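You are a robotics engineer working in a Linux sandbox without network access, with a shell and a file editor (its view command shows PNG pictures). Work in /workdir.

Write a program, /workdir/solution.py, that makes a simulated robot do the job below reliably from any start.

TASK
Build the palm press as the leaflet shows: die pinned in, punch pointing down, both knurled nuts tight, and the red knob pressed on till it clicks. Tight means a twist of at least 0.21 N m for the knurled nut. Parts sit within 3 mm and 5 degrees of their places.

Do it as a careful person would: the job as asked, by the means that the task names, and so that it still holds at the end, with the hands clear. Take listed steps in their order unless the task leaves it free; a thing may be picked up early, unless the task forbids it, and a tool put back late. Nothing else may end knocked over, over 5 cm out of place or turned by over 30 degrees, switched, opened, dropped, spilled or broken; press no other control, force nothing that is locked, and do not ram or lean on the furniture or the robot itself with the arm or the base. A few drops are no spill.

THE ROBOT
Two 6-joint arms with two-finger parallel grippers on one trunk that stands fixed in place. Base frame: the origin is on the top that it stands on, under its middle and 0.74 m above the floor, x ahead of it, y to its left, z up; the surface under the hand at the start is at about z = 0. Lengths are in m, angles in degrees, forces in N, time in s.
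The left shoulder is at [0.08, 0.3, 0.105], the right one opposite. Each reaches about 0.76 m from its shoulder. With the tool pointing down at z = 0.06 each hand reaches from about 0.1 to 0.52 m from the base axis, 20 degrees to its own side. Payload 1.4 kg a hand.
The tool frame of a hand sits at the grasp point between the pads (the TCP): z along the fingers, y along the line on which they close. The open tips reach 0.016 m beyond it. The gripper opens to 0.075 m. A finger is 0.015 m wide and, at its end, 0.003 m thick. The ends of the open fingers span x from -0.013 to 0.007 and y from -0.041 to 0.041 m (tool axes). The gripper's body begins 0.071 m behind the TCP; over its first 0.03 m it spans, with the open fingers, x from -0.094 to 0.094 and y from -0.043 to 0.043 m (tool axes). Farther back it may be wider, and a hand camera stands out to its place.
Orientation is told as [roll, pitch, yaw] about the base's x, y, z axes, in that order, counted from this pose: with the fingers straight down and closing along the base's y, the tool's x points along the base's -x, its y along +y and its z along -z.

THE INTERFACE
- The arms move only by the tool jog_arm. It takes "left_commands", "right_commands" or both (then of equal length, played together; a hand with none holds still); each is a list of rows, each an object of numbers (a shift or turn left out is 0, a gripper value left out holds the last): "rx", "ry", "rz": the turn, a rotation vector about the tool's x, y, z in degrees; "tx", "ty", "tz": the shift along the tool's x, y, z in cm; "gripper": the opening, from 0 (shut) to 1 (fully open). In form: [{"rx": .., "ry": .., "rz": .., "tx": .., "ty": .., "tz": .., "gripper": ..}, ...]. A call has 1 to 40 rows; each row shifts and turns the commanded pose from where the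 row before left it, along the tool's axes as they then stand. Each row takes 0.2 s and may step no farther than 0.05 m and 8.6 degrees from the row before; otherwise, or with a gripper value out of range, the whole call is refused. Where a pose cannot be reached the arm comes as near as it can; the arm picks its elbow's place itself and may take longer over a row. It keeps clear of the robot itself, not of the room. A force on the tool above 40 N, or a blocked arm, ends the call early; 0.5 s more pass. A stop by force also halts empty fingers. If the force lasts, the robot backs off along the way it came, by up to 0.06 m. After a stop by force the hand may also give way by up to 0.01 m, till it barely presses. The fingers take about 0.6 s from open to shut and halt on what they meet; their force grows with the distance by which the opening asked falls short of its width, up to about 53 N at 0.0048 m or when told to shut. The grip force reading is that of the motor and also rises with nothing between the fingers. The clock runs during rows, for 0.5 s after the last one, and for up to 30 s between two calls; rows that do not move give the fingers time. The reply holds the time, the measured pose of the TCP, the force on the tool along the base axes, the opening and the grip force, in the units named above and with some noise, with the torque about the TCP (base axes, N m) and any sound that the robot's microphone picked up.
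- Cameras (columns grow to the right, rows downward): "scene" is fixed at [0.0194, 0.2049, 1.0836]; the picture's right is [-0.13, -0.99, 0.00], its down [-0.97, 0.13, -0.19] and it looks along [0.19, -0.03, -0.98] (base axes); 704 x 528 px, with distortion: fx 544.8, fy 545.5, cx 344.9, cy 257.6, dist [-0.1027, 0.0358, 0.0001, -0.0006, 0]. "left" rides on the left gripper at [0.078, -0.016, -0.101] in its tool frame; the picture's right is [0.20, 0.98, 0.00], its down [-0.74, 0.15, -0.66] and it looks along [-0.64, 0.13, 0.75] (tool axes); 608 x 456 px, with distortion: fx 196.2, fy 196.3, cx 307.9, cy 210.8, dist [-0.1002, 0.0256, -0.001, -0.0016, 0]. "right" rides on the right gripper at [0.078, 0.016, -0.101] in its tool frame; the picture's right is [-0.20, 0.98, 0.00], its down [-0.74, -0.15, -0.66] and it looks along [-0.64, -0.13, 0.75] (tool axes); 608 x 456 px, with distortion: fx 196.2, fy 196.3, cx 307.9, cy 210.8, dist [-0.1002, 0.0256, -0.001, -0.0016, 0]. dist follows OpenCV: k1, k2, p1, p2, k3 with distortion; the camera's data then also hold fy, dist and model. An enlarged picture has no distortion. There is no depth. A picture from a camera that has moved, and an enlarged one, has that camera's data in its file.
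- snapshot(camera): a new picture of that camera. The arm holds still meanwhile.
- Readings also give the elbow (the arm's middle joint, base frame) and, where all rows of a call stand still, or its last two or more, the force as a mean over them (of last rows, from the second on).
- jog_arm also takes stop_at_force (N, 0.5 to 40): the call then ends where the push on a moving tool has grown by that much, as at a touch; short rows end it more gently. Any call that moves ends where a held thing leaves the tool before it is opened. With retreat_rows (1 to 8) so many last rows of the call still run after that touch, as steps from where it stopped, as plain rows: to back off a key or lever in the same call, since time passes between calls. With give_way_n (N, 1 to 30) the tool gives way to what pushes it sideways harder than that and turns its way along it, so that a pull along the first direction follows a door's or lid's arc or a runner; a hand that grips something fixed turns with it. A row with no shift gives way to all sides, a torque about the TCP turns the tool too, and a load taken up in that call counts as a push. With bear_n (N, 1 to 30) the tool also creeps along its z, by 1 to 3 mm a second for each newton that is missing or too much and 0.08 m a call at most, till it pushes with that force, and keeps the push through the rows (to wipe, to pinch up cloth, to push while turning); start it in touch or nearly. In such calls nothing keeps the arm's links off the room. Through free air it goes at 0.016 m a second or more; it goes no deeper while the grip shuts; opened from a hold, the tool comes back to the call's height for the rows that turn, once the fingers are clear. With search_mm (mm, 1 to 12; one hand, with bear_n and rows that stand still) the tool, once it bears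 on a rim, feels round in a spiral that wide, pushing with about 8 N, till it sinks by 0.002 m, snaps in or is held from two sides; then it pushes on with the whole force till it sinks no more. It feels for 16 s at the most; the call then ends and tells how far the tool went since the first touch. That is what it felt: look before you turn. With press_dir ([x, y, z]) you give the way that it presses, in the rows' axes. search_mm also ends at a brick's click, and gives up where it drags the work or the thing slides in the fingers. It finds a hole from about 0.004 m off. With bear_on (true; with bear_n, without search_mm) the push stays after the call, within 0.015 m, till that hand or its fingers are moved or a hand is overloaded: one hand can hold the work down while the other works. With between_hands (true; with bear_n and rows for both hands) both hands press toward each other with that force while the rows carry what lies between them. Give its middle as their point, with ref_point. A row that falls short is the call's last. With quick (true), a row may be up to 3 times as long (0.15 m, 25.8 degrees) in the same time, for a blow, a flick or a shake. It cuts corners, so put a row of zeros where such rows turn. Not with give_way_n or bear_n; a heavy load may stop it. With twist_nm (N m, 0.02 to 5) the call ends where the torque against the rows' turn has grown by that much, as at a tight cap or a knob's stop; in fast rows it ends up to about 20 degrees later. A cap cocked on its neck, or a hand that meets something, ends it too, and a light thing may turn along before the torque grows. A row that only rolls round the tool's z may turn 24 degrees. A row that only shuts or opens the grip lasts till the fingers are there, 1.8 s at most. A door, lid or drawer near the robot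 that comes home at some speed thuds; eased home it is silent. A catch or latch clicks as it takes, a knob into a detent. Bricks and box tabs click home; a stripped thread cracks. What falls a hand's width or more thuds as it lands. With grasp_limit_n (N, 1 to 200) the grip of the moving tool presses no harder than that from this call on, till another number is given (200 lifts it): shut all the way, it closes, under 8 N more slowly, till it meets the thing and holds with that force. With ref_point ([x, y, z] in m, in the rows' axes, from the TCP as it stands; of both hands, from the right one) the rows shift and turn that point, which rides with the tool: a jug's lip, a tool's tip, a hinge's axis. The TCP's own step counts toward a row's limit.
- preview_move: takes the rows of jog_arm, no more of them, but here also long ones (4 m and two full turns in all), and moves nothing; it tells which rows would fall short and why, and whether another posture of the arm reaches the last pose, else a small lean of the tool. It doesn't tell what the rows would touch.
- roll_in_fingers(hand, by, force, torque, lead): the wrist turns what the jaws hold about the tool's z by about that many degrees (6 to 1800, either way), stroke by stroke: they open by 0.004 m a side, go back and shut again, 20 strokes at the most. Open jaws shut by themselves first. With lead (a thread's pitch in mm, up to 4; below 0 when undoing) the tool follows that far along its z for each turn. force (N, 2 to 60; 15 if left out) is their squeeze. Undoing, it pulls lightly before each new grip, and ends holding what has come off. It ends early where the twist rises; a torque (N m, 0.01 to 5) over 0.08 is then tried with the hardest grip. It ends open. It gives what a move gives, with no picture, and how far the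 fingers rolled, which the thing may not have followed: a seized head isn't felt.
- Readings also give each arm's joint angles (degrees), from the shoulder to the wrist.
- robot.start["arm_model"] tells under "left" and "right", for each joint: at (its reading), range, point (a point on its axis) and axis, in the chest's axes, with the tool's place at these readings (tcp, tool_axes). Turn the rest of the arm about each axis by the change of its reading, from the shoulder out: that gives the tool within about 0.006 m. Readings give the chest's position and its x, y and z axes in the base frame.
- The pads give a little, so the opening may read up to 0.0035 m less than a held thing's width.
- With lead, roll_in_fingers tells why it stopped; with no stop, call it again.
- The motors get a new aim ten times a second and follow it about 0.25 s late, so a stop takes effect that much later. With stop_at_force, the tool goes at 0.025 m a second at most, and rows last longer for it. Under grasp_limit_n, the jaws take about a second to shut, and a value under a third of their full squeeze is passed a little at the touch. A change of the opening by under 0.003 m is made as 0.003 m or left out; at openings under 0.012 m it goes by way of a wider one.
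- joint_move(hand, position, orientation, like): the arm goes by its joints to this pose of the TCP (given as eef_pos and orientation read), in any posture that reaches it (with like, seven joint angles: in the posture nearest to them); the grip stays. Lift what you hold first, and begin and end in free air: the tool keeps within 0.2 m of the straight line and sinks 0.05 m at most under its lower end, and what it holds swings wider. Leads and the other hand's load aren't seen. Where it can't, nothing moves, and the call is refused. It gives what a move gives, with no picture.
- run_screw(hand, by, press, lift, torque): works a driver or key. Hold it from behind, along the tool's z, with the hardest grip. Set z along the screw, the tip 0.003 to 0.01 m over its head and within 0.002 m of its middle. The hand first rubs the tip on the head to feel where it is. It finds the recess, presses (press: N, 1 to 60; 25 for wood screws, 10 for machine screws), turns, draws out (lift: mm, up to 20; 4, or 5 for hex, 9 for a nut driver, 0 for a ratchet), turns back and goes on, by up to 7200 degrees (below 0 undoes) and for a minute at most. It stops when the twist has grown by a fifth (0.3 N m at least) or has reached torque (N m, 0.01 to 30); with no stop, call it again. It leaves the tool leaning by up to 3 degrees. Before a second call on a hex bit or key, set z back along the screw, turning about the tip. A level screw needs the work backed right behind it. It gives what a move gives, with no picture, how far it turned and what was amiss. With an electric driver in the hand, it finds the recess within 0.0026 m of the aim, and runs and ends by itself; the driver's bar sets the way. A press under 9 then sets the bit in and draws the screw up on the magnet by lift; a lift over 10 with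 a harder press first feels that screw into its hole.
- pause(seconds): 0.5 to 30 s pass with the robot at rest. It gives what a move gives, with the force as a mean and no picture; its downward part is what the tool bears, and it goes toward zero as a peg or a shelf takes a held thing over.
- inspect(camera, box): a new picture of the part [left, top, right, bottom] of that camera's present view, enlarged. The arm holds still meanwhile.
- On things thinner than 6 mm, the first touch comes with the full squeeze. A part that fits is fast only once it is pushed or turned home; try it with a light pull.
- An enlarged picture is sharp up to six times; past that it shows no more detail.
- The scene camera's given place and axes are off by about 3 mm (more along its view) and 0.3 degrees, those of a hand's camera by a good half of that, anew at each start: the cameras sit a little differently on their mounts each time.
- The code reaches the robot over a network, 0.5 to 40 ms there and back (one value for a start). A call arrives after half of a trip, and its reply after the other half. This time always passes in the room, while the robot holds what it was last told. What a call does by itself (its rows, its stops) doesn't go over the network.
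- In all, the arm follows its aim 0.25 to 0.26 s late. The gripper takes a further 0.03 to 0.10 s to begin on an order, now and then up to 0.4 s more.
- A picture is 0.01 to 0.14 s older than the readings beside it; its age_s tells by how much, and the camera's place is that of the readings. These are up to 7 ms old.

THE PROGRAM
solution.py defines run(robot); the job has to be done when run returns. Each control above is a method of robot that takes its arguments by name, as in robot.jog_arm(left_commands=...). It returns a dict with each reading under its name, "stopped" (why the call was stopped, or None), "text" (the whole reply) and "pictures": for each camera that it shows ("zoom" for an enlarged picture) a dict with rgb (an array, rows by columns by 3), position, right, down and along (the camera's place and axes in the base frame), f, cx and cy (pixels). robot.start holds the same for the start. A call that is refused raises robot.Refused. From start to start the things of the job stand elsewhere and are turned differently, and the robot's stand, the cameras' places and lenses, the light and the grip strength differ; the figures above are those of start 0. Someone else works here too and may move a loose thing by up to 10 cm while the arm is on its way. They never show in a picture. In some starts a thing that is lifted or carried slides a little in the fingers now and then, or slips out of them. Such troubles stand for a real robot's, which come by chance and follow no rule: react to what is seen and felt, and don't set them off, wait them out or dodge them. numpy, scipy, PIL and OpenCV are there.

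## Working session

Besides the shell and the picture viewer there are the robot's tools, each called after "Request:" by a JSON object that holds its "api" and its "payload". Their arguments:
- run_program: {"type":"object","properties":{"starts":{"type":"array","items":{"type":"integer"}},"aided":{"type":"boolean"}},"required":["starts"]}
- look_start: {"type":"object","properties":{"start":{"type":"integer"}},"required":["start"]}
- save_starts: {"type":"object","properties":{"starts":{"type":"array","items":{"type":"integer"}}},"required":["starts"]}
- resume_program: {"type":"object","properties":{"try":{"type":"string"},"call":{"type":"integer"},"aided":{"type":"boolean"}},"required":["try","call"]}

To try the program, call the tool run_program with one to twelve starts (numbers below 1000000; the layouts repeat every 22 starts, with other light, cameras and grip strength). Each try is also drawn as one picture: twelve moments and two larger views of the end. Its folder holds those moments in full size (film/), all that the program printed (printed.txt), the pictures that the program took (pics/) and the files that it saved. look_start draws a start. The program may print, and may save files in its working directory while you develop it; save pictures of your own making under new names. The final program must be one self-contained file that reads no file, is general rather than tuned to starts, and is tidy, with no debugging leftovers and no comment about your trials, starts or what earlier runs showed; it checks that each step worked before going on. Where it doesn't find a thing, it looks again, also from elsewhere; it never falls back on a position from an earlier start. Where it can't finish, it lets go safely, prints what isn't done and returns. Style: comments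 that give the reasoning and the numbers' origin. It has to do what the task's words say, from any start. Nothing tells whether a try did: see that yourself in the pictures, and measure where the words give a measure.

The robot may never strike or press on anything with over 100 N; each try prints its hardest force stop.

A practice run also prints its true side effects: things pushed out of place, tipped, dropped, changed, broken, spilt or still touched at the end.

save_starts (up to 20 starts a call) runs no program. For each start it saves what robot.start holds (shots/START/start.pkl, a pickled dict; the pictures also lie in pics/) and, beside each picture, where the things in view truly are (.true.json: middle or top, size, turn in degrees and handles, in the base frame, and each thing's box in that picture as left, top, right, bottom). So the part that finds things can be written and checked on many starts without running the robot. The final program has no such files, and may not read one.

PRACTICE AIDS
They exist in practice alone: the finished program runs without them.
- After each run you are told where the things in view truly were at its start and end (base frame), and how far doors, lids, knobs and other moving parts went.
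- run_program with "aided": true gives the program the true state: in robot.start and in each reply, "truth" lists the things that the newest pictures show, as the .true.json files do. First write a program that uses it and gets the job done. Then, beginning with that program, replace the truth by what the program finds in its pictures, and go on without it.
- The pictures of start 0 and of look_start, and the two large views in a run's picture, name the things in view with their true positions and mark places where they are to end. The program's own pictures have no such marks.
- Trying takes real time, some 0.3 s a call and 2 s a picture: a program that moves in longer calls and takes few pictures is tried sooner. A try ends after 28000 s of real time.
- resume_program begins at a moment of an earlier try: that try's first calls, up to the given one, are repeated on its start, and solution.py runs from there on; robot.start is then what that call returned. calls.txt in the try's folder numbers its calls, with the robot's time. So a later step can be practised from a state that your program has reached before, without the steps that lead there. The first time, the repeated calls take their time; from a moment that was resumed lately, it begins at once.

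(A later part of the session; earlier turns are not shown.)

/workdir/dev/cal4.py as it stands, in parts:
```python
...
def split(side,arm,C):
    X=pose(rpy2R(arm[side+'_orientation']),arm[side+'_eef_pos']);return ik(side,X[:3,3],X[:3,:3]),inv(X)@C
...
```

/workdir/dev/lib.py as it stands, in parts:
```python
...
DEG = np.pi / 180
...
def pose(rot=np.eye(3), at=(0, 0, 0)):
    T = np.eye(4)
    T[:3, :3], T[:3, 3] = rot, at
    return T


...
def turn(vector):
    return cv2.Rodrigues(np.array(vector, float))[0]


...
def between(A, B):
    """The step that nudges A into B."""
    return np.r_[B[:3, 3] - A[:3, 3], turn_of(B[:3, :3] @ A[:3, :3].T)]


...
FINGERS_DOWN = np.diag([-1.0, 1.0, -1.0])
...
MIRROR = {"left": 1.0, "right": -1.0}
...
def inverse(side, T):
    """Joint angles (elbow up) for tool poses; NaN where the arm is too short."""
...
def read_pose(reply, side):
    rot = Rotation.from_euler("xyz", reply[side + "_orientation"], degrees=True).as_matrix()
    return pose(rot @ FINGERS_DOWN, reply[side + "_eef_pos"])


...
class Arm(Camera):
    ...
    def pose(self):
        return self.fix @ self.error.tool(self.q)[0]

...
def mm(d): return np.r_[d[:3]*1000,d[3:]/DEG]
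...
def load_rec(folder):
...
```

```bash
cd /workdir/dev; cat src/80_fastening.py src/90_job.py; cat aid.py t_x.py t_common.py
```

```text
# ---------------------------------------------------------------- screwing on a nut

# Twists in N m, over what the wrist's friction shows while the nut runs free. The job asks for
# 0.21; the margin is for the reading's error.
TWIST_AIM, TWIST_ENOUGH = 0.48, 0.33


def twist_home(arm, goal, idle):
    """Wind the soft wrist up 3 degrees at a time. Returns the greatest twist that the nut bore."""
    start, axis, borne = arm.pose, pose(at=goal[:3, 3]), 0.0
    for angle in np.arange(3, 46, 3) * DEG:
        aim = axis @ spin(-angle) @ inv(axis) @ start
        if joint_room(arm.joints(aim))[0] < DEG:
            break
        stopped = arm.send(arm.joints(aim)[[0, 0, 0]] + arm.bias)
        twist, lag = arm.reply[arm.side + "_torque"][2] - idle, between(aim, arm.pose)[5]
        note("twist", twist=str(round(twist, 2)), lag=lag / DEG, why=stopped)
        # A twist that is real also bends the wrist, by about 11 degrees for each N m.
        if lag > 2.5 * DEG:
            borne = max(borne, twist)
        if stopped or borne > TWIST_AIM:
            break
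    arm.go_slack()
    return borne


def screw_on(table, arm, seat, goal):
    """Set the held nut on its stud and run it down, in clockwise strokes as long as the arm makes."""
    def turned(angles):
        # The pads are long enough to hold the nut all along its 7 mm of thread from one height.
        return arm.joints([raised(goal, 3 * MM) @ spin(angle) @ inv(arm.grip) for angle in angles])

    def now():
        return yaw_of(inv(goal) @ arm.pose @ arm.grip)

    def swing(angle):
        """With open fingers, turn the hand round the stud to this angle."""
        arm.set_gap(arm.width + 9 * MM, 30 * MM)
        arm.follow(turned(np.linspace(now(), angle, int(abs(angle - now()) / (8 * DEG)) + 2)[1:]))

    def regrip(angle):
        swing(angle)
        arm.set_gap(arm.width - SQUEEZE, 30 * MM)
        if not arm.holding:
            raise Trouble("the nut is no longer on its stud")

    line_up(table, arm, seat, goal, seat.entries[0])
    lower(arm, goal, 0, 3 * MM)
    note("on stud", by=arm.height_over(goal))
    angles = np.arange(120, -150, -6) * DEG
    q = turned(angles)
    barred = (comfort(q[:, None]) < 0.3) | (
        table.clearance(arm, np.nan_to_num(q), arm.width + 9 * MM, table.standing()) < 0)
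    first = angles[barred & (angles > 0)].min(initial=126 * DEG) - 6 * DEG
    last = angles[barred & (angles < 0)].max(initial=-150 * DEG) + 6 * DEG
    if last > -45 * DEG:
        raise Trouble("the hand has no room to turn the nut")
    start, total, borne, idle = 0, 0, 0, []
    # The thread is 5.5 turns long.
    while total < 9 * 2 * np.pi and borne < TWIST_ENOUGH:
        stroke = turned(np.arange(start, last - DEG, -6 * DEG))
        stopped = arm.send(arm.with_lead(stroke, free=False), twist_nm=0.3)
        total += max(start - now(), 30 * DEG)
        note("stroke", total=total / DEG, tq=str(arm.reply[arm.side + "_torque"][2]), why=stopped, off=between(goal, arm.pose @ arm.grip))
        if stopped:
            regrip(min(first, last + 70 * DEG))
            borne = twist_home(arm, goal, np.clip(np.median(idle or [0.15]), 0.05, 0.3))
        else:
            idle.append(arm.reply[arm.side + "_torque"][2])
        if borne < TWIST_ENOUGH:
            regrip(start := first)
    swing(0)
    if borne < TWIST_ENOUGH:
        raise Trouble("the nut turns without getting tight")
    print(f"The nut is tight: it bore {borne:.2f} N m after {total / (2 * np.pi):.1f} turns.")


# ---------------------------------------------------------------- pressing on the knob

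STIFFNESS = np.array([80, 80, 80, 5, 5, 5])     # N m per radian, measured by pressing on the table


def bear_down(arm, T, force):
    """Push the held part, whose pose is to stay T, straight down with this force.

    The wrist is far softer than the shoulder, so a command that merely lies lower would tip the
    hand. Instead each joint is led by the torque that this force asks of it.
    """
    q = arm.joints(T @ inv(arm.grip))[0]
    if joint_room(q) < 0:
        raise Trouble(f"the {arm.side} arm cannot press there")
    heights = (forward(arm.side, q + 1e-4 * np.eye(7, 6))[0] @ arm.grip)[:, 2, 3]
    lead = -force * (heights[:6] - heights[6]) / 1e-4 / STIFFNESS
    aim = q + arm.bias + lead + arm.slack * np.clip(lead / (0.5 * DEG), -1, 1)
    aim = np.clip(aim, JOINT_LOW + DEG, JOINT_HIGH - DEG)
    return arm.send(np.linspace(inverse(arm.side, arm.command)[0], aim, 4)[[1, 2, 3, 3]])


def press_on(table, arm, seat, goal):
    """Slip the held knob over the rod's tip and press, harder by 3 N a step, till it clicks."""
    insert(table, arm, seat, goal, 0)
    heard, force = len(arm.sounds), 1
    # 28 N here reads as about 31 N, safely under the robot's own stop at 40 N.
    while force < 28 and not {"snap", "click"} & set(arm.sounds[heard:]):
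        force += 3
        stopped = bear_down(arm, raised(goal, arm.height_over(goal)), force)
        note("press", force=force, off=between(goal, arm.pose @ arm.grip), f=arm.reply[arm.side + "_contact_force"], why=stopped, heard=arm.sounds[heard:])
        if stopped:
            break
    # The ram has sunk on its springs; let it rise again gently.
    for force in range(force - 4, -1, -4):
        bear_down(arm, raised(goal, arm.height_over(goal)), force)
    if not {"snap", "click"} & set(arm.sounds[heard:]):
        raise Trouble("the knob does not click")


# ---------------------------------------------------------------- the job

def seats_of(table):
    """The leaflet's steps in their order, with heights from the sizes of the parts below each."""
    def on_posts(kind, z, entries, **options):
        return [Seat(table, kind, x, y, z, entries, **options) for x, y in POSTS]

    def holes(z):
        return [(0, POST_Y, z), (0, -POST_Y, z)]

    # A ring meets first the stud's tip and then the post's shoulder, 21 mm lower.
    return [Seat(table, DIE, POST_X, 0, PLATE_TOP, [5.5], [(-18, 0, 0), (18, 0, 0)], hover=85),
            Seat(table, PIN, PIN_X, 0, 12.6, [17, 11.4], hover=75),
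            *on_posts(COLLAR, 24, [124, 103], slides=True),
            *on_posts(SPRING, 44, [104, 83], slides=True),
            Seat(table, RAM, POST_X, 0, 68, [64, 43], holes(16)),
            *on_posts(SPACER, 98, [50, 29], slides=True),
            Seat(table, CROSSHEAD, POST_X, 0, 128, [20], holes(0)),
            *on_posts(NUT, 140, [8]),
            Seat(table, ROD, POST_X, 0, 98, [42, 8]),
            Seat(table, KNOB, POST_X, 0, 171, [12], hover=8)]


def loose_ones(table, kind, near):
    """The parts of a kind that lie on the table; looks for one, first near a point, if none is known."""
    for search in ([(near, 0.16)] if near is not None else []) + [((0.25, 0), 1.0)] * 2:
        if any(not thing.built for thing in table.best(kind)) and search[1] == 1.0:
            break
        look_over(table, [kind], *search)
    loose = [thing for thing in table.best(kind) if not thing.built]
    if not loose:
        raise Trouble(f"no {kind.name} is to be seen")
    return loose


def fetch(table, seat, near):
    """Take a part for this seat; one that no grip brings there is first set down another way.

    Returns the arm and the planned pose in the press.
    """
    for _ in range(4):
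        loose, seatings = loose_ones(table, seat.kind, near), {}
        plan, thing = max(((plan_direct(table, thing, thing.T, seat, seatings), thing) for thing in loose),
                          key=lambda pair: pair[0].merit)
        relay = Plan()
        if plan.merit < 0.12:
            relay, other = max(((plan_relay(table, thing, seat, seatings), thing) for thing in loose),
                               key=lambda pair: pair[0].merit)
        note("=====plan", kind=seat.kind, merit=plan.merit * 1000, relay=relay.merit * 1000, at=thing.middle, how=plan.arm and (plan.arm.side, round(plan.grip.tilt / DEG), round(heading_of(thing.T @ plan.grip.T) / DEG), round(heading_of(plan.goal @ plan.grip.T) / DEG)), release=plan.release)
        if plan.merit > 0.3 * relay.merit:
            pick(table, plan.arm, thing, plan.grip)
            return plan.arm, plan.goal
        if not relay.merit:
            break
        pick(table, relay.arm, other, relay.grip)
        measure_held(table, relay.arm)
        set_down(table, relay.arm, relay.goal)
        near = None
    raise NotThere(f"no grip brings the {seat.kind.name} to its place", thing)


def place(table, arm, seat, goal, release):
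    """Build the held part in, let go of it and make sure by a picture that it sits."""
    thing = arm.held
    hover(table, arm, seat, goal)
    if seat.kind is NUT:
        screw_on(table, arm, seat, goal)
    elif seat.kind is KNOB:
        press_on(table, arm, seat, goal)
    else:
        insert(table, arm, seat, goal, release)
    let_go(table, arm, goal)
    confirm(table, arm, thing, goal)


def confirm(table, arm, thing, goal):
    thing.T, thing.built = goal, True
    seen = seen_at(table, arm, thing, goal)
    if seen is None or norm(apply(seen, thing.kind.middle) - thing.middle) > 3 * MM:
        thing.built = False
        raise NotThere(f"the {thing.kind.name} is not seen in its place", thing)
    if thing.kind is ROD:
        thing.T = seen


def recover(table, trouble):
    """Bring the hands clear after a trouble. Returns where to look for a part that is gone, if one is."""
    near = None
    if isinstance(trouble, NotThere) and trouble.thing is not table.base:
        near = trouble.thing.middle
        table.things.remove(trouble.thing)
    for arm in table.arms:
        if arm.held and not arm.holding:
            near = arm.pose[:3, 3]
            table.fallen.add(arm.held.kind)
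            table.things.remove(arm.held)
            arm.held = None
        if table.clearance(arm, arm.q, arm.opening, table.standing(), arm.load)[0] < 15 * MM or arm.pose[2, 3] < 0.1:
            arm.go_slack()
            if not arm.held:
                arm.set_gap(max(arm.opening, arm.width + LET_GO))
            table.withdraw(arm)
    return near


def build_in(table, seat):
    """One step of the leaflet, tried again after whatever went wrong."""
    near, misses = None, 0
    if seat.kind is KNOB:
        # The rod has play in its socket, so the knob goes to where its tip was seen.
        seat.T[:2, 3] = apply(table.best(ROD)[0].T, (0, 0, 85 * MM))[:2]
    for _ in range(8):
        try:
            arm, planned = next((arm for arm in table.arms if arm.held), None), []
            if arm is None:
                arm, goal = fetch(table, seat, near)
                planned, misses = [goal], 0
            merit, goal, release = plan_seating(table, arm, seat, Grip(inv(arm.grip), arm.width), arm.held, planned)
            note("seating", merit=merit * 1000, release=release)
            if merit and misses < 2:
                return place(table, arm, seat, goal, release)
            put_aside(table, arm)
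            near = None
        except Trouble as trouble:
            print(f"Trouble with the {seat.kind.name}: {trouble}.")
            note("TROUBLE", why=str(trouble))
            near, misses = recover(table, trouble), misses + 1
    raise Trouble(f"the {seat.kind.name} could not be built in")


def clear_hands(table):
    """Set down what is held and draw both arms in, as far as that can be done."""
    for arm in table.arms:
        try:
            if arm.held:
                put_aside(table, arm)
            table.park(arm)
        except (Trouble, arm.robot.Refused) as trouble:
            print(f"The {arm.side} arm stays where it is: {trouble}.")


def run(robot):
    table, left = Table(robot), ["every part"]
    try:
        set_up(table)
        seats = seats_of(table)
        for number, seat in enumerate(seats):
            left = [later.kind.name for later in seats[number:]]
            save_state(table, number)
            build_in(table, seat)
        print("The press is built.")
    except (Trouble, robot.Refused) as trouble:
        print(f"Stopped: {trouble}. Not built in: {', '.join(left)}.")
    clear_hands(table)
# ---- development helpers
import pickle,time,json,os,sys,traceback
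np.set_printoptions(precision=2,suppress=True,linewidth=220)
NAMES={'brass die':DIE,'red die pin':PIN,'brass collar':COLLAR,'yellow press spring':SPRING,'white spacer':SPACER,'ram plate':RAM,'green crosshead':CROSSHEAD,'knurled nut':NUT,'push rod':ROD,'red palm knob':KNOB,'pin block':BLOCK,'wooden rest':REST,'leaflet':LEAFLET,'press base':BASE}
def from_truth(t):
    k=NAMES.get(t['name'])
    if k is None:
        k=SPOOL if 'spool' in t['name'] else ROLL if 'roll' in t['name'] or 'webbing' in t['name'] else None
        if k is None: return None
    yaw=t['yaw']*DEG+(0 if k in(BLOCK,REST) else np.pi/2);c=np.array(t['centre'])
    if k is LEAFLET: return Thing(k,shift(c[0],c[1])@spin(yaw)@shift(-.029)@k.rests[0])
    return Thing(k,pose(rz(yaw),c-rz(yaw)@k.middle))
def true_things(reply): return [x for x in map(from_truth,reply['truth']) if x]
def drawn(pic,items,scale=1):
    im=cv2.resize(pic.rgb[...,::-1],None,fx=scale,fy=scale,interpolation=cv2.INTER_CUBIC)
    for solids,T in items:
        for u in outline(solids,T,pic,3)[1]: cv2.circle(im,tuple(np.round(((u+.5)*scale-.5)*16).astype(int)),8,(255,0,255),-1,cv2.LINE_AA,4)
    return im
def mm(d): return np.r_[d[:3]*1000,d[3:]/DEG]
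class Watchdog(BaseException): pass
class Rec:
    """records all calls (without pixels: those are in pics/)"""
    def __init__(s,robot,limit=900,calls=1500):
        import signal
        def ring(*a): raise Watchdog('WATCHDOG alarm')
        try: signal.signal(signal.SIGALRM,ring);signal.alarm(limit+60)
        except Exception as e: print('no alarm',e)
        s.t0=time.time();s.limit=limit;s.calls=calls
        s.robot=robot;s.start=robot.start;s.Refused=robot.Refused;s.f=open('rec.pkl','wb');s.n=0;s.dump('start',{},robot.start)
    def dump(s,name,kw,r):
        r=dict(r)
        if 'pictures' in r: r['pictures']={c:{k:v for k,v in p.items() if k!='rgb'} for c,p in r['pictures'].items()}
        pickle.dump((s.n,name,kw,r),s.f);s.f.flush()
    def __getattr__(s,name):
        def call(**kw):
            if time.time()-s.t0>s.limit or s.n>s.calls: raise Watchdog('WATCHDOG %d calls %d s'%(s.n,time.time()-s.t0))
            s.n+=1;r=getattr(s.robot,name)(**kw);s.dump(name,kw,r);return r
        return call
def load_rec(folder):
    f=open(folder+'/rec.pkl','rb');out=[]
    while True:
        try: out.append(pickle.load(f))
        except EOFError: break
    files=sorted((x for x in os.listdir(folder+'/pics') if x.endswith('.png') and not x.startswith('000_')),key=lambda x:int(x.split('_')[0]));k=0
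    for n,name,kw,r in out:
        for c,p in (r.get('pictures') or {}).items():
            if n==0: p['file']=f'{folder}/pics/000_{c}.png'
            elif k<len(files): p['file']=f'{folder}/pics/{files[k]}';k+=1
    return out
def with_pixels(folder,e):
    r=dict(e[3])
    if r.get('pictures'): r['pictures']={c:dict(p,rgb=cv2.imread(p['file'])[...,::-1].copy()) for c,p in r['pictures'].items()}
    return r
class Replay:
    class Refused(Exception): pass
    class End(BaseException): pass
    def __init__(s,folder,until=None):
        s.folder=folder;s.log=load_rec(folder);s.start=with_pixels(folder,s.log[0]);s.n=0;s.until=until
    def __getattr__(s,name):
        def call(**kw):
            s.n+=1
            if s.n>=len(s.log) or s.n==s.until or s.log[s.n][1]!=name: raise Replay.End(s.n)
            return with_pixels(s.folder,s.log[s.n])
        return call

NOTE=dict(n=0,robot=None,save=True)
def note(what,picture=None,kind=None,T=None,**kw):
    def f(v):
        if isinstance(v,np.ndarray): return str(mm(v) if v.shape==(6,) else v*1000)
        if isinstance(v,(float,np.floating)): return '%.1fmm'%(v*1000) if abs(v)<.2 and v!=0 else '%.2f'%v
        return str(v)
    n=NOTE['robot'].n if NOTE['robot'] else 0
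    if picture is not None and NOTE['save']:
        NOTE['n']+=1;os.makedirs('n',exist_ok=True);im=drawn(picture,[(kind.solids,T)] if kind else [])
        cv2.imwrite('n/%03d_%s.jpg'%(NOTE['n'],what),im[::-1,::-1] if picture.rgb.shape[1]<700 else im);what+='#%d'%NOTE['n']
    print(n,what,kind.name if kind else '',*(k+'='+f(v) for k,v in kw.items()),flush=True,file=NOTE.get('log') or sys.stdout)

class _P(pickle.Pickler):
    def persistent_id(s,o):
        if o is NOTE['robot']: return 'robot'
        if isinstance(o,(Kind,list)) and any(v is o for v in (HAND_BODY,*LOOSE,BASE,LEAFLET,ARM_FOOT,ARM_LINK,WHOLE_HAND)) or (isinstance(o,type) and o.__name__ in globals() and globals()[o.__name__] is o and o.__module__==Thing.__module__):
            for k,v in globals().items():
                if v is o: return k
class _U(pickle.Unpickler):
    def persistent_load(s,k): return NOTE['robot'] if k=='robot' else globals()[k]
def save_state(*x):
    n=NOTE['robot'].n;os.makedirs('st',exist_ok=True)
    for a in x[0].arms+[x[0].scene]: a.lens.hiders=[];a.lens.smooth=None;a.lens.rgb=a.lens.rgb[:1]
    for a in x[0].arms: a.reply={k:v for k,v in a.reply.items() if k!='pictures'}
    _P(open('st/%d.pkl'%n,'wb')).dump(x);note('state',x=x[1:])
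def load_state(run,n):
    NOTE['robot'].n=n
    return _U(open('/workdir/runs/%s/st/%d.pkl'%(run,n),'rb')).load()

def keep_view(what,pic,kind,T):
    "saves a picture with its camera for fitting sizes later"
    os.makedirs('v',exist_ok=True);NOTE['v']=NOTE.get('v',0)+1
    d=dict(rgb=pic.rgb,right=pic.T[:3,0],down=pic.T[:3,1],along=pic.T[:3,2],position=pic.eye,f=pic.focal[0],fy=pic.focal[1],cx=pic.centre[0],cy=pic.centre[1])
    arm=NOTE['arm']
    pickle.dump(dict(what=what,pic=d,grey=pic.grey,kind=kind.name,T=T,tool=arm.pose,opening=arm.opening),open('v/%03d_%s_%s.pkl'%(NOTE['v'],what,kind.name.replace(' ','')),'wb'))
def load_views(pattern):
    import glob;out=[]
    for f in sorted(glob.glob(pattern)):
        v=pickle.load(open(f,'rb'));p=v['pic']=Picture(v['pic']);p.grey=v['grey'];v['file']=f
        p.hiders=[(HAND_BODY,v['tool'])]+[(pieces,v['tool']@shift(y=sign*(v['opening']/2-MM))) for sign,pieces in FINGERS.items()];out.append(v)
    return out

def keep_patch(pic,paint,patch):
    "saves a picture with pose and hiders for tuning the search offline"
    if not NOTE.get('keep'): return
    os.makedirs('v',exist_ok=True);NOTE['v']=NOTE.get('v',0)+1
    import copy;p=copy.copy(pic);p.smooth=None
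    if paint is not None and pic.dist.any(): p=None
    _P(open('v/%03d.pkl'%NOTE['v'],'wb')).dump((p,paint,patch))
def keep_held(pic,arm,T):
    if not NOTE.get('keep'): return
    os.makedirs('h',exist_ok=True);import copy;p=copy.copy(pic);p.smooth=None;p.rgb=None
    _P(open('h/%d.pkl'%NOTE['robot'].n,'wb')).dump((p,arm.held.kind,arm.held.T,T,arm.pose))
def load_patch(f):
    p,paint,patch=_U(open(f,'rb')).load()
    if p is not None: p.smooth=cv2.GaussianBlur(p.rgb.astype(np.float32),(0,0),1.0)
    return p,paint,patch
def layout(k):
    "true things of a layout from the saved starts"
    import glob;out={}
    for f in glob.glob('/workdir/shots/%d/pics/*.true.json'%(k%22)):
        for t in json.load(open(f))['things']: out[t['name'],*np.round(t['centre'],2)]=t
    return list(out.values())
def compare(things,truth):
    left=list(things);bad=[];errs=[]
    for t in truth:
        x=from_truth(t);c=np.array(t['centre'])
        m=min((y for y in left if y.kind is x.kind),key=lambda y:norm(y.middle-c),default=None)
        if m is None or norm(m.middle-c)>(.05 if x.kind is LEAFLET else .02): bad.append('MISS %s %s'%(t['name'],c))
        else: left.remove(m);errs.append('%s %.0f/%.2f'%(x.kind.name[:6],norm(m.middle-c)*1000,m.score))
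    print(*errs,sep=', ');print(*bad,*('EXTRA %s %s %.2f'%(y.kind.name,y.middle,y.score) for y in left),sep='; ')
_run=run
def run(robot):
    robot=NOTE['robot']=Rec(robot,limit=2400,calls=1800);NOTE['keep']=True;NOTE['log']=open('log.txt','w');t0=time.process_time()
    try: _run(robot)
    except (Exception,Watchdog) as e: print('CRASH',repr(e),traceback.format_exc()[-700:])
    print('cpu',round(time.process_time()-t0),'real',round(time.time()-robot.t0))
def seats(tb):
    P=POSTS;S=[Seat(tb,DIE,12,0,24,[5.5],[(-18,0,0),(18,0,0)],hover=85),Seat(tb,PIN,PIN_X,0,12.6,[17,11.4],hover=75)]
    S+=[Seat(tb,COLLAR,*p,24,[124,103],slides=True) for p in P]+[Seat(tb,SPRING,*p,44,[104,83],slides=True) for p in P]
    S+=[Seat(tb,RAM,12,0,68,[64,43],[(0,58,16),(0,-58,16)])]
    S+=[Seat(tb,SPACER,*p,98,[50,29],slides=True) for p in P]+[Seat(tb,CROSSHEAD,12,0,128,[20],[(0,58,0),(0,-58,0)])]
    return S
def setup(robot):
    tb=Table(robot);tb.things=true_things(robot.start);tb.base=next(t for t in tb.things if t.kind is BASE);tb.base.T[2,3]=0
    tb.things+=[Thing(LEAFLET,shift(.53,.16)@LEAFLET.rests[0]),Thing(BLOCK,shift(.24,-.104)@spin(-77*DEG)),Thing(SPOOL,shift(.6,.42))]
    for a in tb.arms: tb.travel(a,np.r_[-25*DEG,LIFTED,0])
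    for a in tb.arms:
        calibrate(tb,a)
        x=a.error.terms;print('joints',x[:6]/DEG,'sag',x[6:10]/DEG,'foot',x[10:13]/MM,x[13:15]/DEG,'seat',mm(x[15:]))
        tb.travel(a,np.r_[-25*DEG,LIFTED,0])
    return tb
def choose(tb,seat):
    t0=time.time();cache={}
    loose=[t for t in tb.things if t.kind is seat.kind and not t.built]
    plan,thing=max(((plan_direct(tb,t,t.T,seat,cache),t) for t in loose),key=lambda p:p[0].merit);relay=False
    if plan.merit<.12:
        p2,t2=max(((plan_relay(tb,t,seat,cache),t) for t in loose),key=lambda p:p[0].merit)
        if p2.merit*.3>plan.merit: plan,thing,relay=p2,t2,True
    if plan.merit==0: print('NO PLAN',seat.kind.name,thing.middle);return None,thing,False
    print('=====','relay' if relay else 'seat',seat.kind.name,plan.arm.side,'merit %.2f tilt %.0f pick heading %.0f seat heading %.0f release %.0f plan %.1fs'%(plan.merit,plan.grip.tilt/DEG,heading_of(thing.T@plan.grip.T)/DEG,heading_of(plan.goal@plan.grip.T)/DEG,plan.release*1000,time.time()-t0),thing.middle,plan.goal[:2,3])
    return plan,thing,relay
def show(arm,T,what):
    r=arm.reply;extra=[l for l in r['text'].split('\n') if not l.startswith(('left_','right_','chest','t:','left j','right j'))]
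    note(what,off=between(T,arm.pose),lead=list(np.round((arm.lead-arm.bias)/DEG,1).tolist()),f=r[arm.side+'_contact_force'],tq=str(r[arm.side+'_torque'][2]),gap=arm.opening,x=extra)
def resume(robot,run,n):
    robot=NOTE['robot']=Rec(robot);x=load_state(run,n)
    for a in x[0].arms:
        q=a.q;a.take_readings(robot.start);print('drift',(a.q-q)/DEG)
        if norm(a.q-q)>3*DEG: raise SystemExit('diverged')
    return x
```

```bash
cd /workdir/runs; ls | tail; ls 029*; for d in 029*; do echo == $d; grep -n "TROUBLE" $d/log.txt; done
```

```text
028_start45
028_start47
028_start54
028_start57
028_start58
028_start61
029_start44
029_start45
029_start46
029_start47
029_start44:
calls.txt
film
film.png
h
log.txt
n
pics
printed.txt
rec.pkl
solution.py
st
v

029_start45:
calls.txt
film
film.png
h
log.txt
n
pics
printed.txt
rec.pkl
solution.py
st
v

029_start46:
calls.txt
film
film.png
h
log.txt
n
pics
printed.txt
rec.pkl
solution.py
st
v

029_start47:
calls.txt
film
film.png
h
log.txt
n
pics
printed.txt
rec.pkl
solution.py
st
v
== 029_start44
184:258 TROUBLE  why=the collar is not where it was seen
245:331 TROUBLE  why=the spring is held up 97 mm over its place
260:348 TROUBLE  why=the spring is held up 97 mm over its place
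451:662 TROUBLE  why=the crosshead is held up 16 mm over its place
461:673 TROUBLE  why=the crosshead is held up 26 mm over its place
506:753 TROUBLE  why=the right arm stopped: out of reach
== 029_start45
87:104 TROUBLE  why=the left arm stopped: stopped in row 14 (left hand): the held thing left the tool; the commanded pose is now the measured one
104:114 TROUBLE  why=no grip brings the die to its place
113:120 TROUBLE  why=no grip brings the die to its place
124:126 TROUBLE  why=no grip brings the die to its place
139:135 TROUBLE  why=no grip brings the die to its place
158:145 TROUBLE  why=no grip brings the die to its place
175:155 TROUBLE  why=no grip brings the die to its place
182:160 TROUBLE  why=no grip brings the die to its place
== 029_start46
315:406 TROUBLE  why=the press is not where it was seen
== 029_start47
320:378 TROUBLE  why=the spring does not sit in the fingers as it was taken
428:544 TROUBLE  why=the press is not where it was seen
```

```bash
cd /workdir/dev; cat stops.py mont.py cmp.py o_plan.py | head -120
```

```text
import sys;sys.path.insert(0,'/workdir/dev')
from lib import *
for d in sys.argv[1:]:
    r=load_rec('/workdir/runs/'+d)
    for i,e in enumerate(r):
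        if e[3].get('stopped') and 'torque grew' not in e[3]['stopped']:
            x=e[3];side='left' if 'left' in x['stopped'] else 'right';print(d,e[0],x['t'],x['stopped'][:90],x[side+'_eef_pos'],x[side+'_joint angles'],x[side+'_contact_force'])
            b=next(b[3] for b in r[i-1::-1] if 't' in b[3]);print('   from',b[side+'_eef_pos'],b[side+'_joint angles'],len(e[2].get(side+'_commands',[])))
import cv2,numpy as np,sys
def mont(paths,out,cols=3,w=None,label=True):
    ims=[cv2.imread(p) if isinstance(p,str) else p for p in paths]
    if w: ims=[cv2.resize(im,(w,int(im.shape[0]*w/im.shape[1])),interpolation=cv2.INTER_AREA if w<im.shape[1] else cv2.INTER_CUBIC) for im in ims]
    H=max(i.shape[0] for i in ims);W=max(i.shape[1] for i in ims)
    rows=(len(ims)+cols-1)//cols
    o=np.zeros((rows*H,cols*W,3),np.uint8)
    for k,im in enumerate(ims):
        im=im.copy()
        if label and isinstance(paths[k],str): cv2.putText(im,paths[k].split('/')[-1][:-4],(4,14),0,0.5,(255,0,255),1)
        o[k//cols*H:k//cols*H+im.shape[0],k%cols*W:k%cols*W+im.shape[1]]=im
    cv2.imwrite(out,o)
if __name__=='__main__':
    mont(sys.argv[4:],sys.argv[1],int(sys.argv[2]),int(sys.argv[3]) or None)
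import sys,glob;sys.path.insert(0,'/workdir/dev')
from lib import *
class N: n=0
NOTE['robot']=N()
for d in sorted(sum((glob.glob('/workdir/runs/%s'%a) for a in sys.argv[1:]),[])):
    fs=sorted(glob.glob(d+'/st/*.pkl'),key=lambda f:int(f.split('/')[-1][:-4]))
    if not fs: print(d,'no state');continue
    k=int(d.split('start')[-1]);tb=load_state(d.split('/')[-1],int(fs[0].split('/')[-1][:-4]))[0]
    print('==',d[-12:],'layout',k%22,'calls',fs[0].split('/')[-1][:-4]);compare(tb.things,layout(k))
from lib import *
exec(open('t_seq.py').read())
class R: pass
r=R();r.start=pickle.load(open('/workdir/shots/0/start.pkl','rb'));r.start['truth']=json.load(open('/workdir/shots/0/pics/000_scene.true.json'))['things']
tb=Table(r);tb.things=true_things(r.start);tb.base=next(t for t in tb.things if t.kind is BASE);tb.base.T[2,3]=0
tb.things+=[Thing(LEAFLET,shift(.53,.16)@LEAFLET.rests[0]),Thing(BLOCK,shift(.24,-.104)@spin(-77*DEG)),Thing(SPOOL,shift(.6,.42))]
for a in tb.arms:a.q=np.r_[-40*DEG,LIFTED,0]
for seat in seats(tb):
  for k in range(3):
    plan,thing,relay=choose(tb,seat)
    if plan is None: thing.T=seat.T;thing.built=True;break
    thing.T=plan.goal;thing.built=not relay
    if not relay:break
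```

```bash
cd /workdir/runs/029_start44; sed -n 420,475p log.txt | cut -c1-230; sed -n 640,662p calls.txt | cut -c1-200
```

```text
607 start  off=[ 0.16  0.04 -0.34  0.07  0.15 -0.31]
608 lower  aim=48.2mm off=[ 0.51 -1.18 -2.41 -0.13  0.09 -0.05] force=[2.5, 3.0, 1.8] push=-2.0mm
609 lower  aim=44.0mm off=[-0.08  0.09  0.59  0.02 -0.05  0.15] force=[1.1, 1.2, 0.1] push=0.0mm
610 lower  aim=33.0mm off=[-0.79 -0.12 -1.85 -0.05  0.03  0.05] force=[0.3, -1.0, 0.5] push=1.4mm
611 lower  aim=27.2mm off=[ 0.48 -0.33  2.32  0.02 -0.04 -0.15] force=[0.8, 1.0, 4.4] push=5.9mm
612 lower  aim=25.5mm off=[-0.54  0.3   3.79 -0.03 -0.1   0.09] force=[1.3, -0.1, 6.3] push=9.7mm
615 felt  off=[ 0.27 -1.25  0.12 -0.01 -0.65 -0.05] text=None
615 down  by=0.1mm
621 base#243 press base ag=0.68 moved=[-1.12  0.73  0.21  0.08 -0.02  0.04]
621 base#244 press base ag=0.68 moved=[-1.12  0.73  0.21  0.08 -0.02  0.04]
621 base#245 press base ag=0.68 moved=[-1.12  0.73  0.21  0.08 -0.02  0.04]
622 after#246 spacer ag=0.78 off=[-0.08  0.1  -0.02  0.12 -0.19  0.  ] shown=0.82
622 state  x=(9,)
622 =====plan crosshead merit=698.50 relay=0.00 at=[417.68  58.96   5.97] how=('right', 30, 84, 90) release=0.00
624 lying#247 crosshead merit=0.90 ag=0.89 moved=[ 1.49 -3.41  0.85 -0.53 -0.43 -0.26] at=[419.12  55.61   6.83]
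626 lying#248 crosshead merit=0.79 ag=0.86 moved=[-0.13 -0.49 -0.16  0.06 -0.51 -0.02] at=[418.94  55.12   6.66]
637 shut  gap=29.6mm force=52.20 aim=[-0.23  0.75 -1.03  0.02 -0.19  0.11] pulled=[-0.5   0.12 -0.03 -0.09  0.1   0.04]
638 held#249 crosshead ag=0.77 moved=[-1.    2.16  0.07 -0.07 -2.1   0.37] grip=[-0.65  0.61 15.08]
638 slid#250 crosshead ag=0.77 moved=[-1.    2.16  0.07 -0.07 -2.1   0.37] grip=[-0.65  0.61 15.08]
639 seating  merit=765.16 release=0.00
641 held#251 crosshead ag=0.82 moved=[ 0.01  1.12 -0.76  0.4   2.8  -0.06] grip=[-1.27  0.27 16.24]
643 base#252 press base ag=0.69 moved=[ 0.77  1.23 -0.05 -0.66 -0.15  0.  ]
643 base#253 press base ag=0.69 moved=[ 0.77  1.23 -0.05 -0.66 -0.15  0.  ]
645 held#254 crosshead ag=0.85 moved=[-0.03 -0.03 -0.05  0.1   0.08 -0.04] grip=[-1.21  0.29 16.26]
647 base#255 press base ag=0.76 moved=[ 0.71 -1.15 -0.5   0.38 -0.07 -0.21]
647 base#256 press base ag=0.76 moved=[ 0.71 -1.15 -0.5   0.38 -0.07 -0.21]
656 start  off=[11.72 -6.73  0.03 -2.29 -3.45 -1.89]
657 lower  aim=18.2mm off=[13.19 -5.63  3.53 -1.1  -3.46 -1.67] force=[10.9, 3.0, 0.8] push=1.4mm
658 lower  aim=17.8mm off=[11.53 -5.4   3.32 -0.71 -2.47 -1.74] force=[9.2, -2.6, -2.0] push=7.1mm
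661 felt  off=[17.13 -4.54 12.36  6.17 -6.32 -1.96] text=None
662 lower  aim=0.00 off=[15.96  2.38 15.89  1.96 -3.72 -1.28] force=[0.9, -4.6, -1.4] push=23.7mm
662 TROUBLE  why=the crosshead is held up 16 mm over its place
664 seating  merit=765.14 release=0.00
666 held#257 crosshead ag=0.27 moved=[ 1.57  1.23  1.09  2.89 -1.7  -0.82] grip=[-2.53 -1.09 15.67]
666 slid#258 crosshead ag=0.30 moved=[ 0.34 -1.17 -2.19  6.24 -0.75 -1.57] grip=[ 1.42  0.03 17.38]
668 base#259 press base ag=0.41 moved=[-0.51  1.36  0.2  -0.84 -0.46 -0.2 ]
668 base#260 press base ag=0.41 moved=[-0.51  1.36  0.2  -0.84 -0.46 -0.2 ]
670 lower  aim=24.0mm off=[-12.77  -4.41   2.65  -0.32   2.16   0.81] force=[2.5, 5.0, 0.7] push=-1.8mm
671 lower  aim=24.0mm off=[-12.12  -3.72   2.65  -0.31   2.07   0.67] force=[-7.1, -3.6, -5.2] push=1.9mm
672 lower  aim=24.0mm off=[-11.71  -2.97   2.5   -0.41   2.07   0.66] force=[-9.3, -7.0, -6.1] push=3.7mm
673 lower  aim=24.0mm off=[-10.88  -1.87   2.    -0.33   1.97   1.03] force=[-9.6, -6.3, -3.9] push=7.8mm
673 TROUBLE  why=the crosshead is held up 26 mm over its place
674 seating  merit=155.55 release=0.00
683 lower  aim=6.8mm off=[-0.12 -0.23  1.24 -0.13  0.08  0.02] force=[2.2, -1.2, 0.1] push=5.6mm
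684 lower  aim=5.0mm off=[ 0.15 -0.11  1.03 -0.03 -0.01 -0.01] force=[1.5, -1.2, 0.7] push=6.6mm
685 lower  aim=3.1mm off=[ 0.39 -0.33  2.82 -0.03 -0.1  -0.04] force=[1.0, 0.0, 2.5] push=9.4mm
688 =====plan crosshead merit=677.40 relay=0.00 at=[ 340.38 -320.32    7.34] how=('right', 30, -89, 90) release=0.00
690 lying#261 crosshead merit=0.84 ag=0.81 moved=[0.92 3.84 0.47 0.22 0.37 2.16] at=[ 341.33 -316.49    7.8 ]
692 lying#262 crosshead merit=0.75 ag=0.76 moved=[ 0.48 -1.32 -0.58  0.13  0.17  0.15] at=[ 341.82 -317.83    7.22]
698 shut  gap=29.9mm force=51.40 aim=[-0.24 -0.34 -0.85 -0.06  0.26  0.08] pulled=[-0.68 -0.09 -1.01  0.01  0.   -0.1 ]
699 held#263 crosshead ag=0.75 moved=[-0.2  -1.31 -0.75 -0.09  1.07 -0.46] grip=[-0.38  0.78 14.88]
699 slid#264 crosshead ag=0.75 moved=[-0.2  -1.31 -0.75 -0.09  1.07 -0.46] grip=[-0.38  0.78 14.88]
700 seating  merit=764.25 release=0.00
702 held#265 crosshead ag=0.76 moved=[ 0.78  1.7  -1.78  0.55 -0.57  0.34] grip=[-1.08  0.   17.17]
702 slid#266 crosshead ag=0.76 moved=[ 0.78  1.7  -1.78  0.55 -0.57  0.34] grip=[-1.08  0.   17.17]
704 base#267 press base ag=0.56 moved=[-0.11  0.73  0.32 -0.61 -0.33 -0.16]
640 812.0 s jog_arm
641 812.0 s inspect
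642 812.1 s inspect
643 812.2 s inspect
644 814.7 s jog_arm
645 814.7 s inspect
646 814.8 s inspect
647 814.8 s inspect
648 816.9 s jog_arm
649 818.1 s jog_arm
650 819.2 s jog_arm
651 820.4 s jog_arm
652 821.5 s jog_arm
653 822.6 s jog_arm
654 823.8 s jog_arm
655 824.9 s jog_arm
656 826.0 s jog_arm
657 828.0 s jog_arm
658 829.9 s jog_arm
659 830.7 s joint_move
660 847.8 s jog_arm
661 848.6 s joint_move
662 850.9 s jog_arm
```

```bash
cd /workdir/dev; cat > /tmp/a.py <<'E'
from lib import *
r=load_rec('/workdir/runs/029_start44')
for e in r[639:660]:
    x=e[3]
    if 't' in x and e[1]=='jog_arm':
        c=e[2]['right_commands']
        print(e[0],len(c),np.round([sum(k.get(a,0) for k in c) for a in('tx','ty','tz','rx','ry','rz')],2),x['right_eef_pos'],x['right_orientation'],x['right_joint angles'],x['right_contact_force'],[l for l in x['text'].split('\n') if not l.startswith(('left_','right_','chest','t:','left j','right j'))])
E
PYTHONPATH=. python3 /tmp/a.py; python3 mont.py view/a.png 3 500 /workdir/runs/029_start44/n/25[1-9]*.jpg
```

```text
Traceback (most recent call last):
  File "/tmp/a.py", line 1, in <module>
    from lib import *
  File "/workdir/dev/lib.py", line 5, in <module>
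    import cv2
ModuleNotFoundError: No module named 'cv2'
```

View /workdir/dev/view/a.png

```text
The path /workdir/dev/view/a.png does not exist. Please provide a valid path.
```

```bash
cd /workdir/dev; echo $PYTHONPATH; ls -d view ../view; cp /tmp/a.py o_a.py; python3 o_a.py; python3 mont.py /workdir/view/a.png 3 500 /workdir/runs/029_start44/n/25[1-9]*.jpg
```

```text
../view
639 10 [-1.84  0.1  -3.77 -0.52  0.58  0.27] [0.4294, 0.0393, 0.0449] [3.2, -24.4, 83.3] [39.6, 47.4, 0.0, 56.0, 60.7, 71.0, -41.8] [-4.7, -3.6, -4.2] []
640 11 [-6.54 11.25 -9.95 -4.47 -1.15 -4.51] [0.3302, 0.0605, 0.1534] [5.8, -23.9, 88.1] [49.3, 37.3, 0.0, 48.3, 79.0, 70.6, -37.4] [0.0, -0.1, -6.7] []
644 9 [ 0.13  2.53 -0.24  2.76 -0.63 -1.01] [0.3188, 0.0561, 0.1629] [-0.6, -25.4, 89.6] [51.7, 27.8, 0.0, 61.6, 69.7, 75.3, -35.0] [8.0, 5.4, -0.8] []
648 7 [-0.7   1.44  0.01 -1.47 -1.65 -0.88] [0.3161, 0.056, 0.1636] [-1.3, -25.3, 88.8] [52.2, 26.7, 0.0, 63.1, 68.6, 76.3, -33.6] [9.2, 4.1, -0.8] []
649 3 [ 0.13  0.44 -0.19  0.16  0.82 -1.8 ] [0.3157, 0.0558, 0.165] [-3.0, -24.8, 90.1] [52.8, 26.2, 0.0, 63.5, 68.3, 77.7, -34.2] [10.4, 4.7, -1.7] []
650 3 [ 0.15  0.39 -0.11 -0.8   0.36 -0.17] [0.3156, 0.0555, 0.1657] [-3.2, -25.0, 90.3] [52.8, 25.9, 0.0, 63.9, 68.0, 77.8, -34.3] [9.7, 5.0, -3.2] []
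651 3 [ 0.37  0.04  0.83 -1.2   1.61  0.36] [0.3158, 0.0556, 0.1656] [-3.4, -24.8, 90.7] [52.9, 26.1, 0.0, 63.7, 68.3, 77.9, -34.7] [1.9, -5.0, -8.1] []
652 3 [ 0.26  0.34 -0.07 -0.53  0.72  1.09] [0.3153, 0.0553, 0.1657] [-3.2, -24.7, 90.3] [52.9, 26.0, 0.0, 63.7, 68.3, 78.0, -34.3] [5.1, -2.8, -5.7] []
653 3 [ 0.26  0.19 -0.04 -0.46  0.64 -0.38] [0.315, 0.0547, 0.1662] [-3.2, -24.5, 90.4] [52.9, 26.1, 0.0, 63.3, 68.8, 78.0, -34.4] [5.0, -2.8, -7.5] []
654 3 [ 0.26  0.36 -0.45 -0.09  0.13 -0.01] [0.3148, 0.0542, 0.1665] [-3.2, -24.5, 90.4] [52.9, 26.0, 0.0, 63.4, 68.8, 78.0, -34.4] [9.9, 3.7, -2.5] []
655 3 [ 0.41  0.01  0.69 -0.87  1.23  0.45] [0.3144, 0.0539, 0.1662] [-3.1, -24.3, 90.4] [53.0, 26.1, 0.0, 63.4, 69.0, 78.1, -34.5] [6.8, 0.0, -5.2] []
656 3 [-0.02  0.22 -0.58  0.32 -0.45 -0.18] [0.3145, 0.0535, 0.1662] [-3.1, -24.2, 90.4] [53.0, 26.1, 0.0, 63.3, 69.1, 78.1, -34.5] [8.0, -0.1, -4.9] []
657 7 [-1.69  0.15  0.81 -1.78 -5.33 -1.11] [0.3145, 0.0551, 0.1653] [-3.1, -25.4, 90.6] [52.8, 25.3, 0.0, 64.9, 67.4, 77.3, -34.6] [10.9, 3.0, 0.8] []
658 7 [-0.11  1.07  0.94 -4.13 -0.69  1.12] [0.3131, 0.0552, 0.1646] [-2.0, -25.8, 90.0] [52.5, 25.4, 0.0, 64.9, 67.5, 76.2, -34.4] [9.2, -2.6, -2.0] []ls: cannot access 'view': No such file or directory
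```

View /workdir/view/a.png

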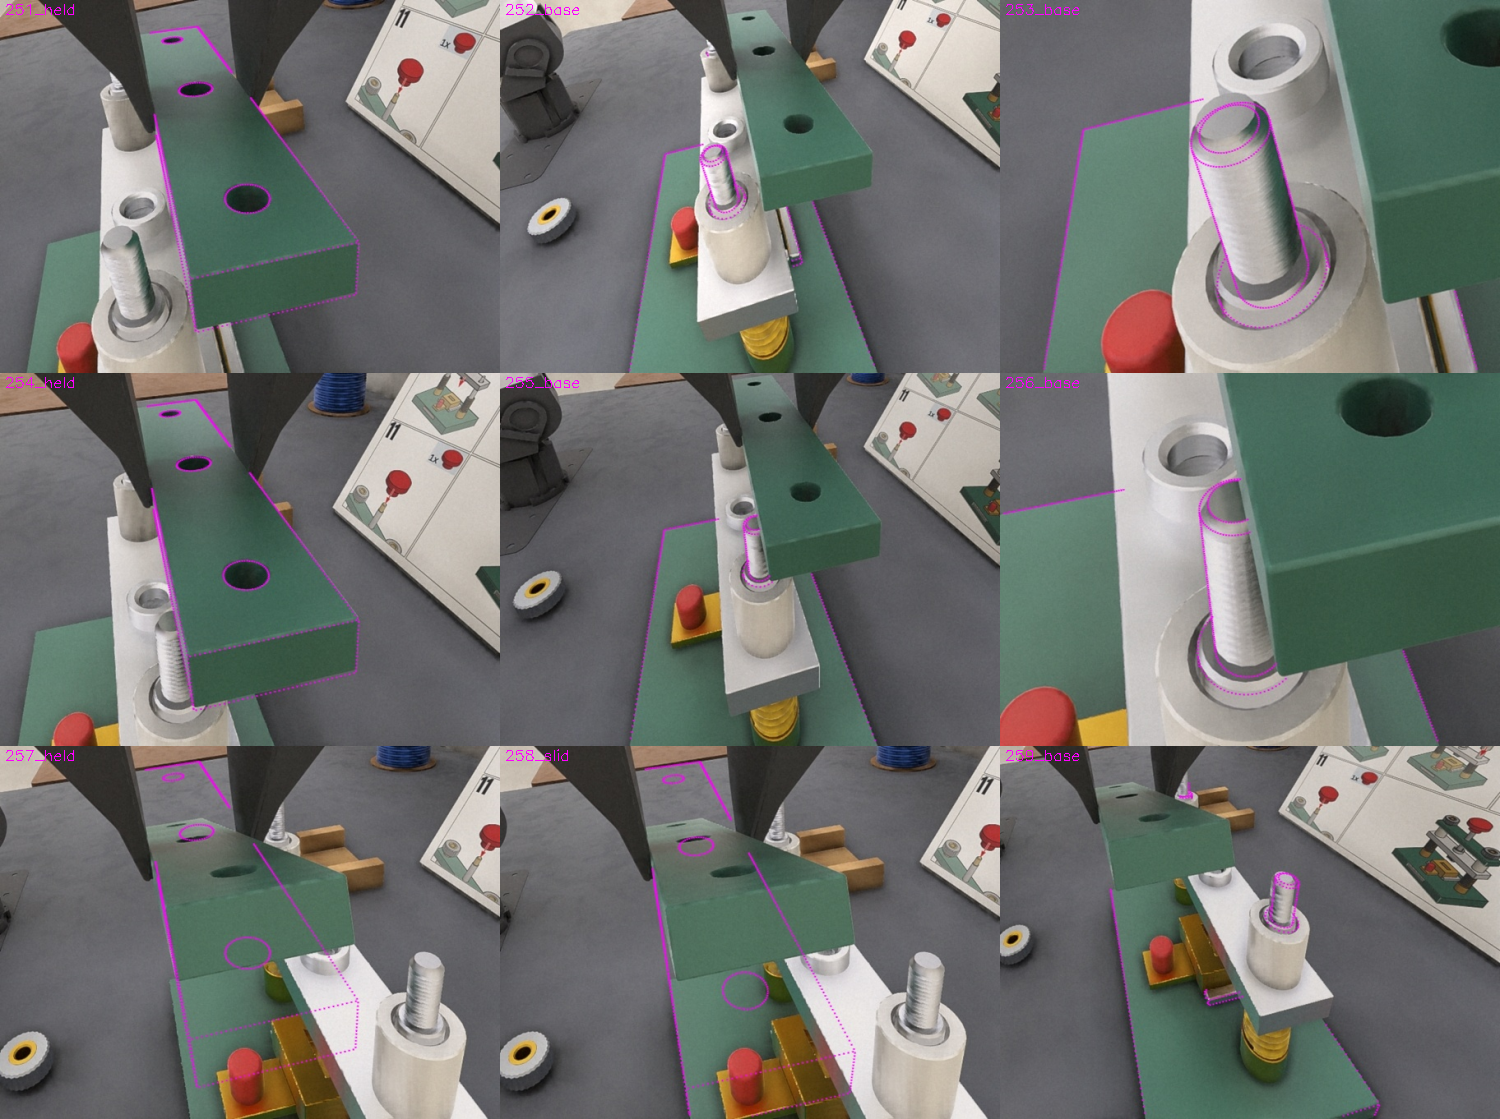

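```bash
cd /workdir/dev; cat > o_a.py <<'E'
from lib import *
import sys
def track(run):
    r=load_rec('/workdir/runs/'+run)
    cmd={s:read_pose(r[0][3],s) for s in MIRROR};out=[]
    for n,name,kw,x in r[1:]:
        for s in MIRROR:
            if name=='joint_move' and kw['hand']==s: cmd[s]=pose(Rotation.from_euler('xyz',kw['orientation'],degrees=True).as_matrix()@FINGERS_DOWN,kw['position'])
            if name=='jog_arm' and s+'_commands' in kw:
                for k in kw[s+'_commands']:
                    cmd[s]=cmd[s]@pose(turn(np.array([k.get(a,0) for a in('rx','ry','rz')])*DEG),np.array([k.get(a,0) for a in('tx','ty','tz')])/100)
                if x['stopped'] or 'out of reach' in x['text']: cmd[s]=read_pose(x,s)
                out.append((n,s,len(kw[s+'_commands']),(inverse(s,cmd[s])[0]-inverse(s,read_pose(x,s))[0])/DEG,mm(between(cmd[s],read_pose(x,s))),x[s+'_contact_force'],x))
    return out
if __name__=='__main__':
  for o in track('029_start44'):
    if 622<o[0]<660: print(*o[:6])
E
python3 o_a.py
```

```text
623 right 12 [-0.32  1.24 -1.57  0.84 -0.37 -0.6 ] [-3.02  0.28  2.97  0.06 -0.34 -0.33] [-5.2, -3.8, -2.0]
625 right 5 [-0.21  1.37 -0.72  0.06  0.43 -0.54] [-3.4   1.6   8.27  0.78 -0.05 -0.14] [0.1, 1.5, 1.6]
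627 right 5 [ 0.08  0.22  0.37 -0.77  0.32  0.1 ] [-1.01 -0.56  3.27  0.11  0.29  0.12] [3.0, 0.6, 1.0]
628 right 3 [-0.1   1.01 -0.56  0.1  -0.12  0.29] [-0.6  -0.03  5.75  0.25 -0.63  0.31] [1.3, 1.1, 1.6]
629 right 3 [ 0.1   0.99 -1.12  0.73  0.23  0.27] [-0.19 -0.64  3.35  0.54 -0.45  0.22] [-5.7, -4.1, -1.8]
630 right 3 [-0.16  0.93 -0.2   0.59  0.14  0.28] [ 1.29  3.29  7.46  0.94 -1.06  0.46] [-3.2, -1.7, 0.2]
631 right 3 [ 0.09  0.21  0.16 -0.21 -0.15  0.19] [ 1.17 -0.81  2.39 -0.01 -0.3   0.03] [-0.4, -0.5, 0.4]
632 right 3 [-0.16  0.21  0.2  -0.17  0.07 -0.51] [-1.09  1.62  2.69  0.22  0.09 -0.27] [3.1, 1.1, 0.7]
633 right 3 [ 0.03  0.24 -0.05  0.5  -0.14 -0.49] [ 1.82  0.93  2.13  0.35 -0.4  -0.52] [-0.1, -1.2, -1.1]
634 right 3 [-0.13  0.13 -0.72 -0.23  0.23 -0.43] [-4.77 -1.24 -2.73 -0.34  0.97 -0.18] [-2.3, -1.3, -0.9]
635 right 3 [ 0.04  0.17 -0.41  0.21  0.1  -0.06] [-0.6  -0.59 -0.45  0.06  0.11 -0.07] [0.9, 0.4, 0.4]
636 right 3 [ 0.04  0.17 -0.41  0.21  0.1  -0.06] [-0.6  -0.59 -0.45  0.06  0.11 -0.07] [0.2, -0.7, 0.0]
637 right 5 [-0.    0.11 -0.27  0.    0.09 -0.06] [-1.1  -0.49 -0.45 -0.04  0.21 -0.02] [-2.7, -2.2, -0.3]
639 right 10 [ 0.11 -0.74 -1.11 -0.72 -0.04 -0.07] [ -5.65  -6.05 -12.4   -1.67   1.98  -0.19] [-4.7, -3.6, -4.2]
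640 right 11 [ 0.15 -2.64 -1.31 -0.36 -0.73  0.21] [  1.4   -3.58 -26.72  -3.7    2.18  -0.18] [0.0, -0.1, -6.7]
644 right 9 [ 1.15 -2.14 -0.84  0.89 -2.19  0.84] [ 15.36  -5.73 -19.9   -2.9   -0.7   -1.22] [8.0, 5.4, -0.8]
648 right 7 [ 1.89 -2.84 -0.15  0.58 -4.94  0.  ] [ 27.14 -11.67 -22.6   -4.66  -2.2   -3.8 ] [9.2, 4.1, -0.8]
649 right 3 [ 2.02 -2.99 -0.12  1.49 -5.48 -0.73] [ 31.06  -9.64 -22.28  -4.27  -2.8   -4.78] [10.4, 4.7, -1.7]
650 right 3 [ 2.16 -2.79 -0.52  2.7  -5.85 -0.89] [ 34.79  -7.82 -21.84  -3.67  -3.6   -5.19] [9.7, 5.0, -3.2]
651 right 3 [ 2.22 -1.11 -1.26  3.71 -6.   -0.73] [ 35.59  -8.48 -12.86  -2.2   -4.99  -5.06] [1.9, -5.0, -8.1]
652 right 3 [ 2.27 -1.11 -1.27  4.53 -6.05 -0.21] [ 38.3   -5.91 -12.3   -1.59  -5.75  -4.61] [5.1, -2.8, -5.7]
653 right 3 [ 2.29 -1.17 -1.02  4.98 -6.14 -0.69] [ 39.78  -3.92 -11.12  -1.13  -6.    -5.05] [5.0, -2.8, -7.5]
654 right 3 [ 2.31 -2.12 -0.33  5.4  -6.13 -0.74] [ 42.69   0.13 -13.88  -1.    -6.07  -5.1 ] [9.9, 3.7, -2.5]
655 right 3 [ 2.27 -1.21 -0.06  5.58 -6.17 -0.76] [42.76  0.56 -6.23  0.06 -6.93 -5.01] [6.8, 0.0, -5.2]
656 right 3 [ 2.29 -2.26  0.28  5.63 -6.22 -0.72] [ 44.46   2.47 -11.75  -0.5   -6.59  -5.03] [8.0, -0.1, -4.9]
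657 right 7 [ 2.47 -1.79  0.34  2.52 -9.93 -0.63] [ 47.35 -14.61 -12.78  -4.58  -7.79  -6.73] [10.9, 3.0, 0.8]
658 right 7 [  2.94  -0.75   0.46   3.01 -12.64  -0.37] [ 57.9  -18.91  -7.21  -4.79 -10.98  -7.74] [9.2, -2.6, -2.0]
```

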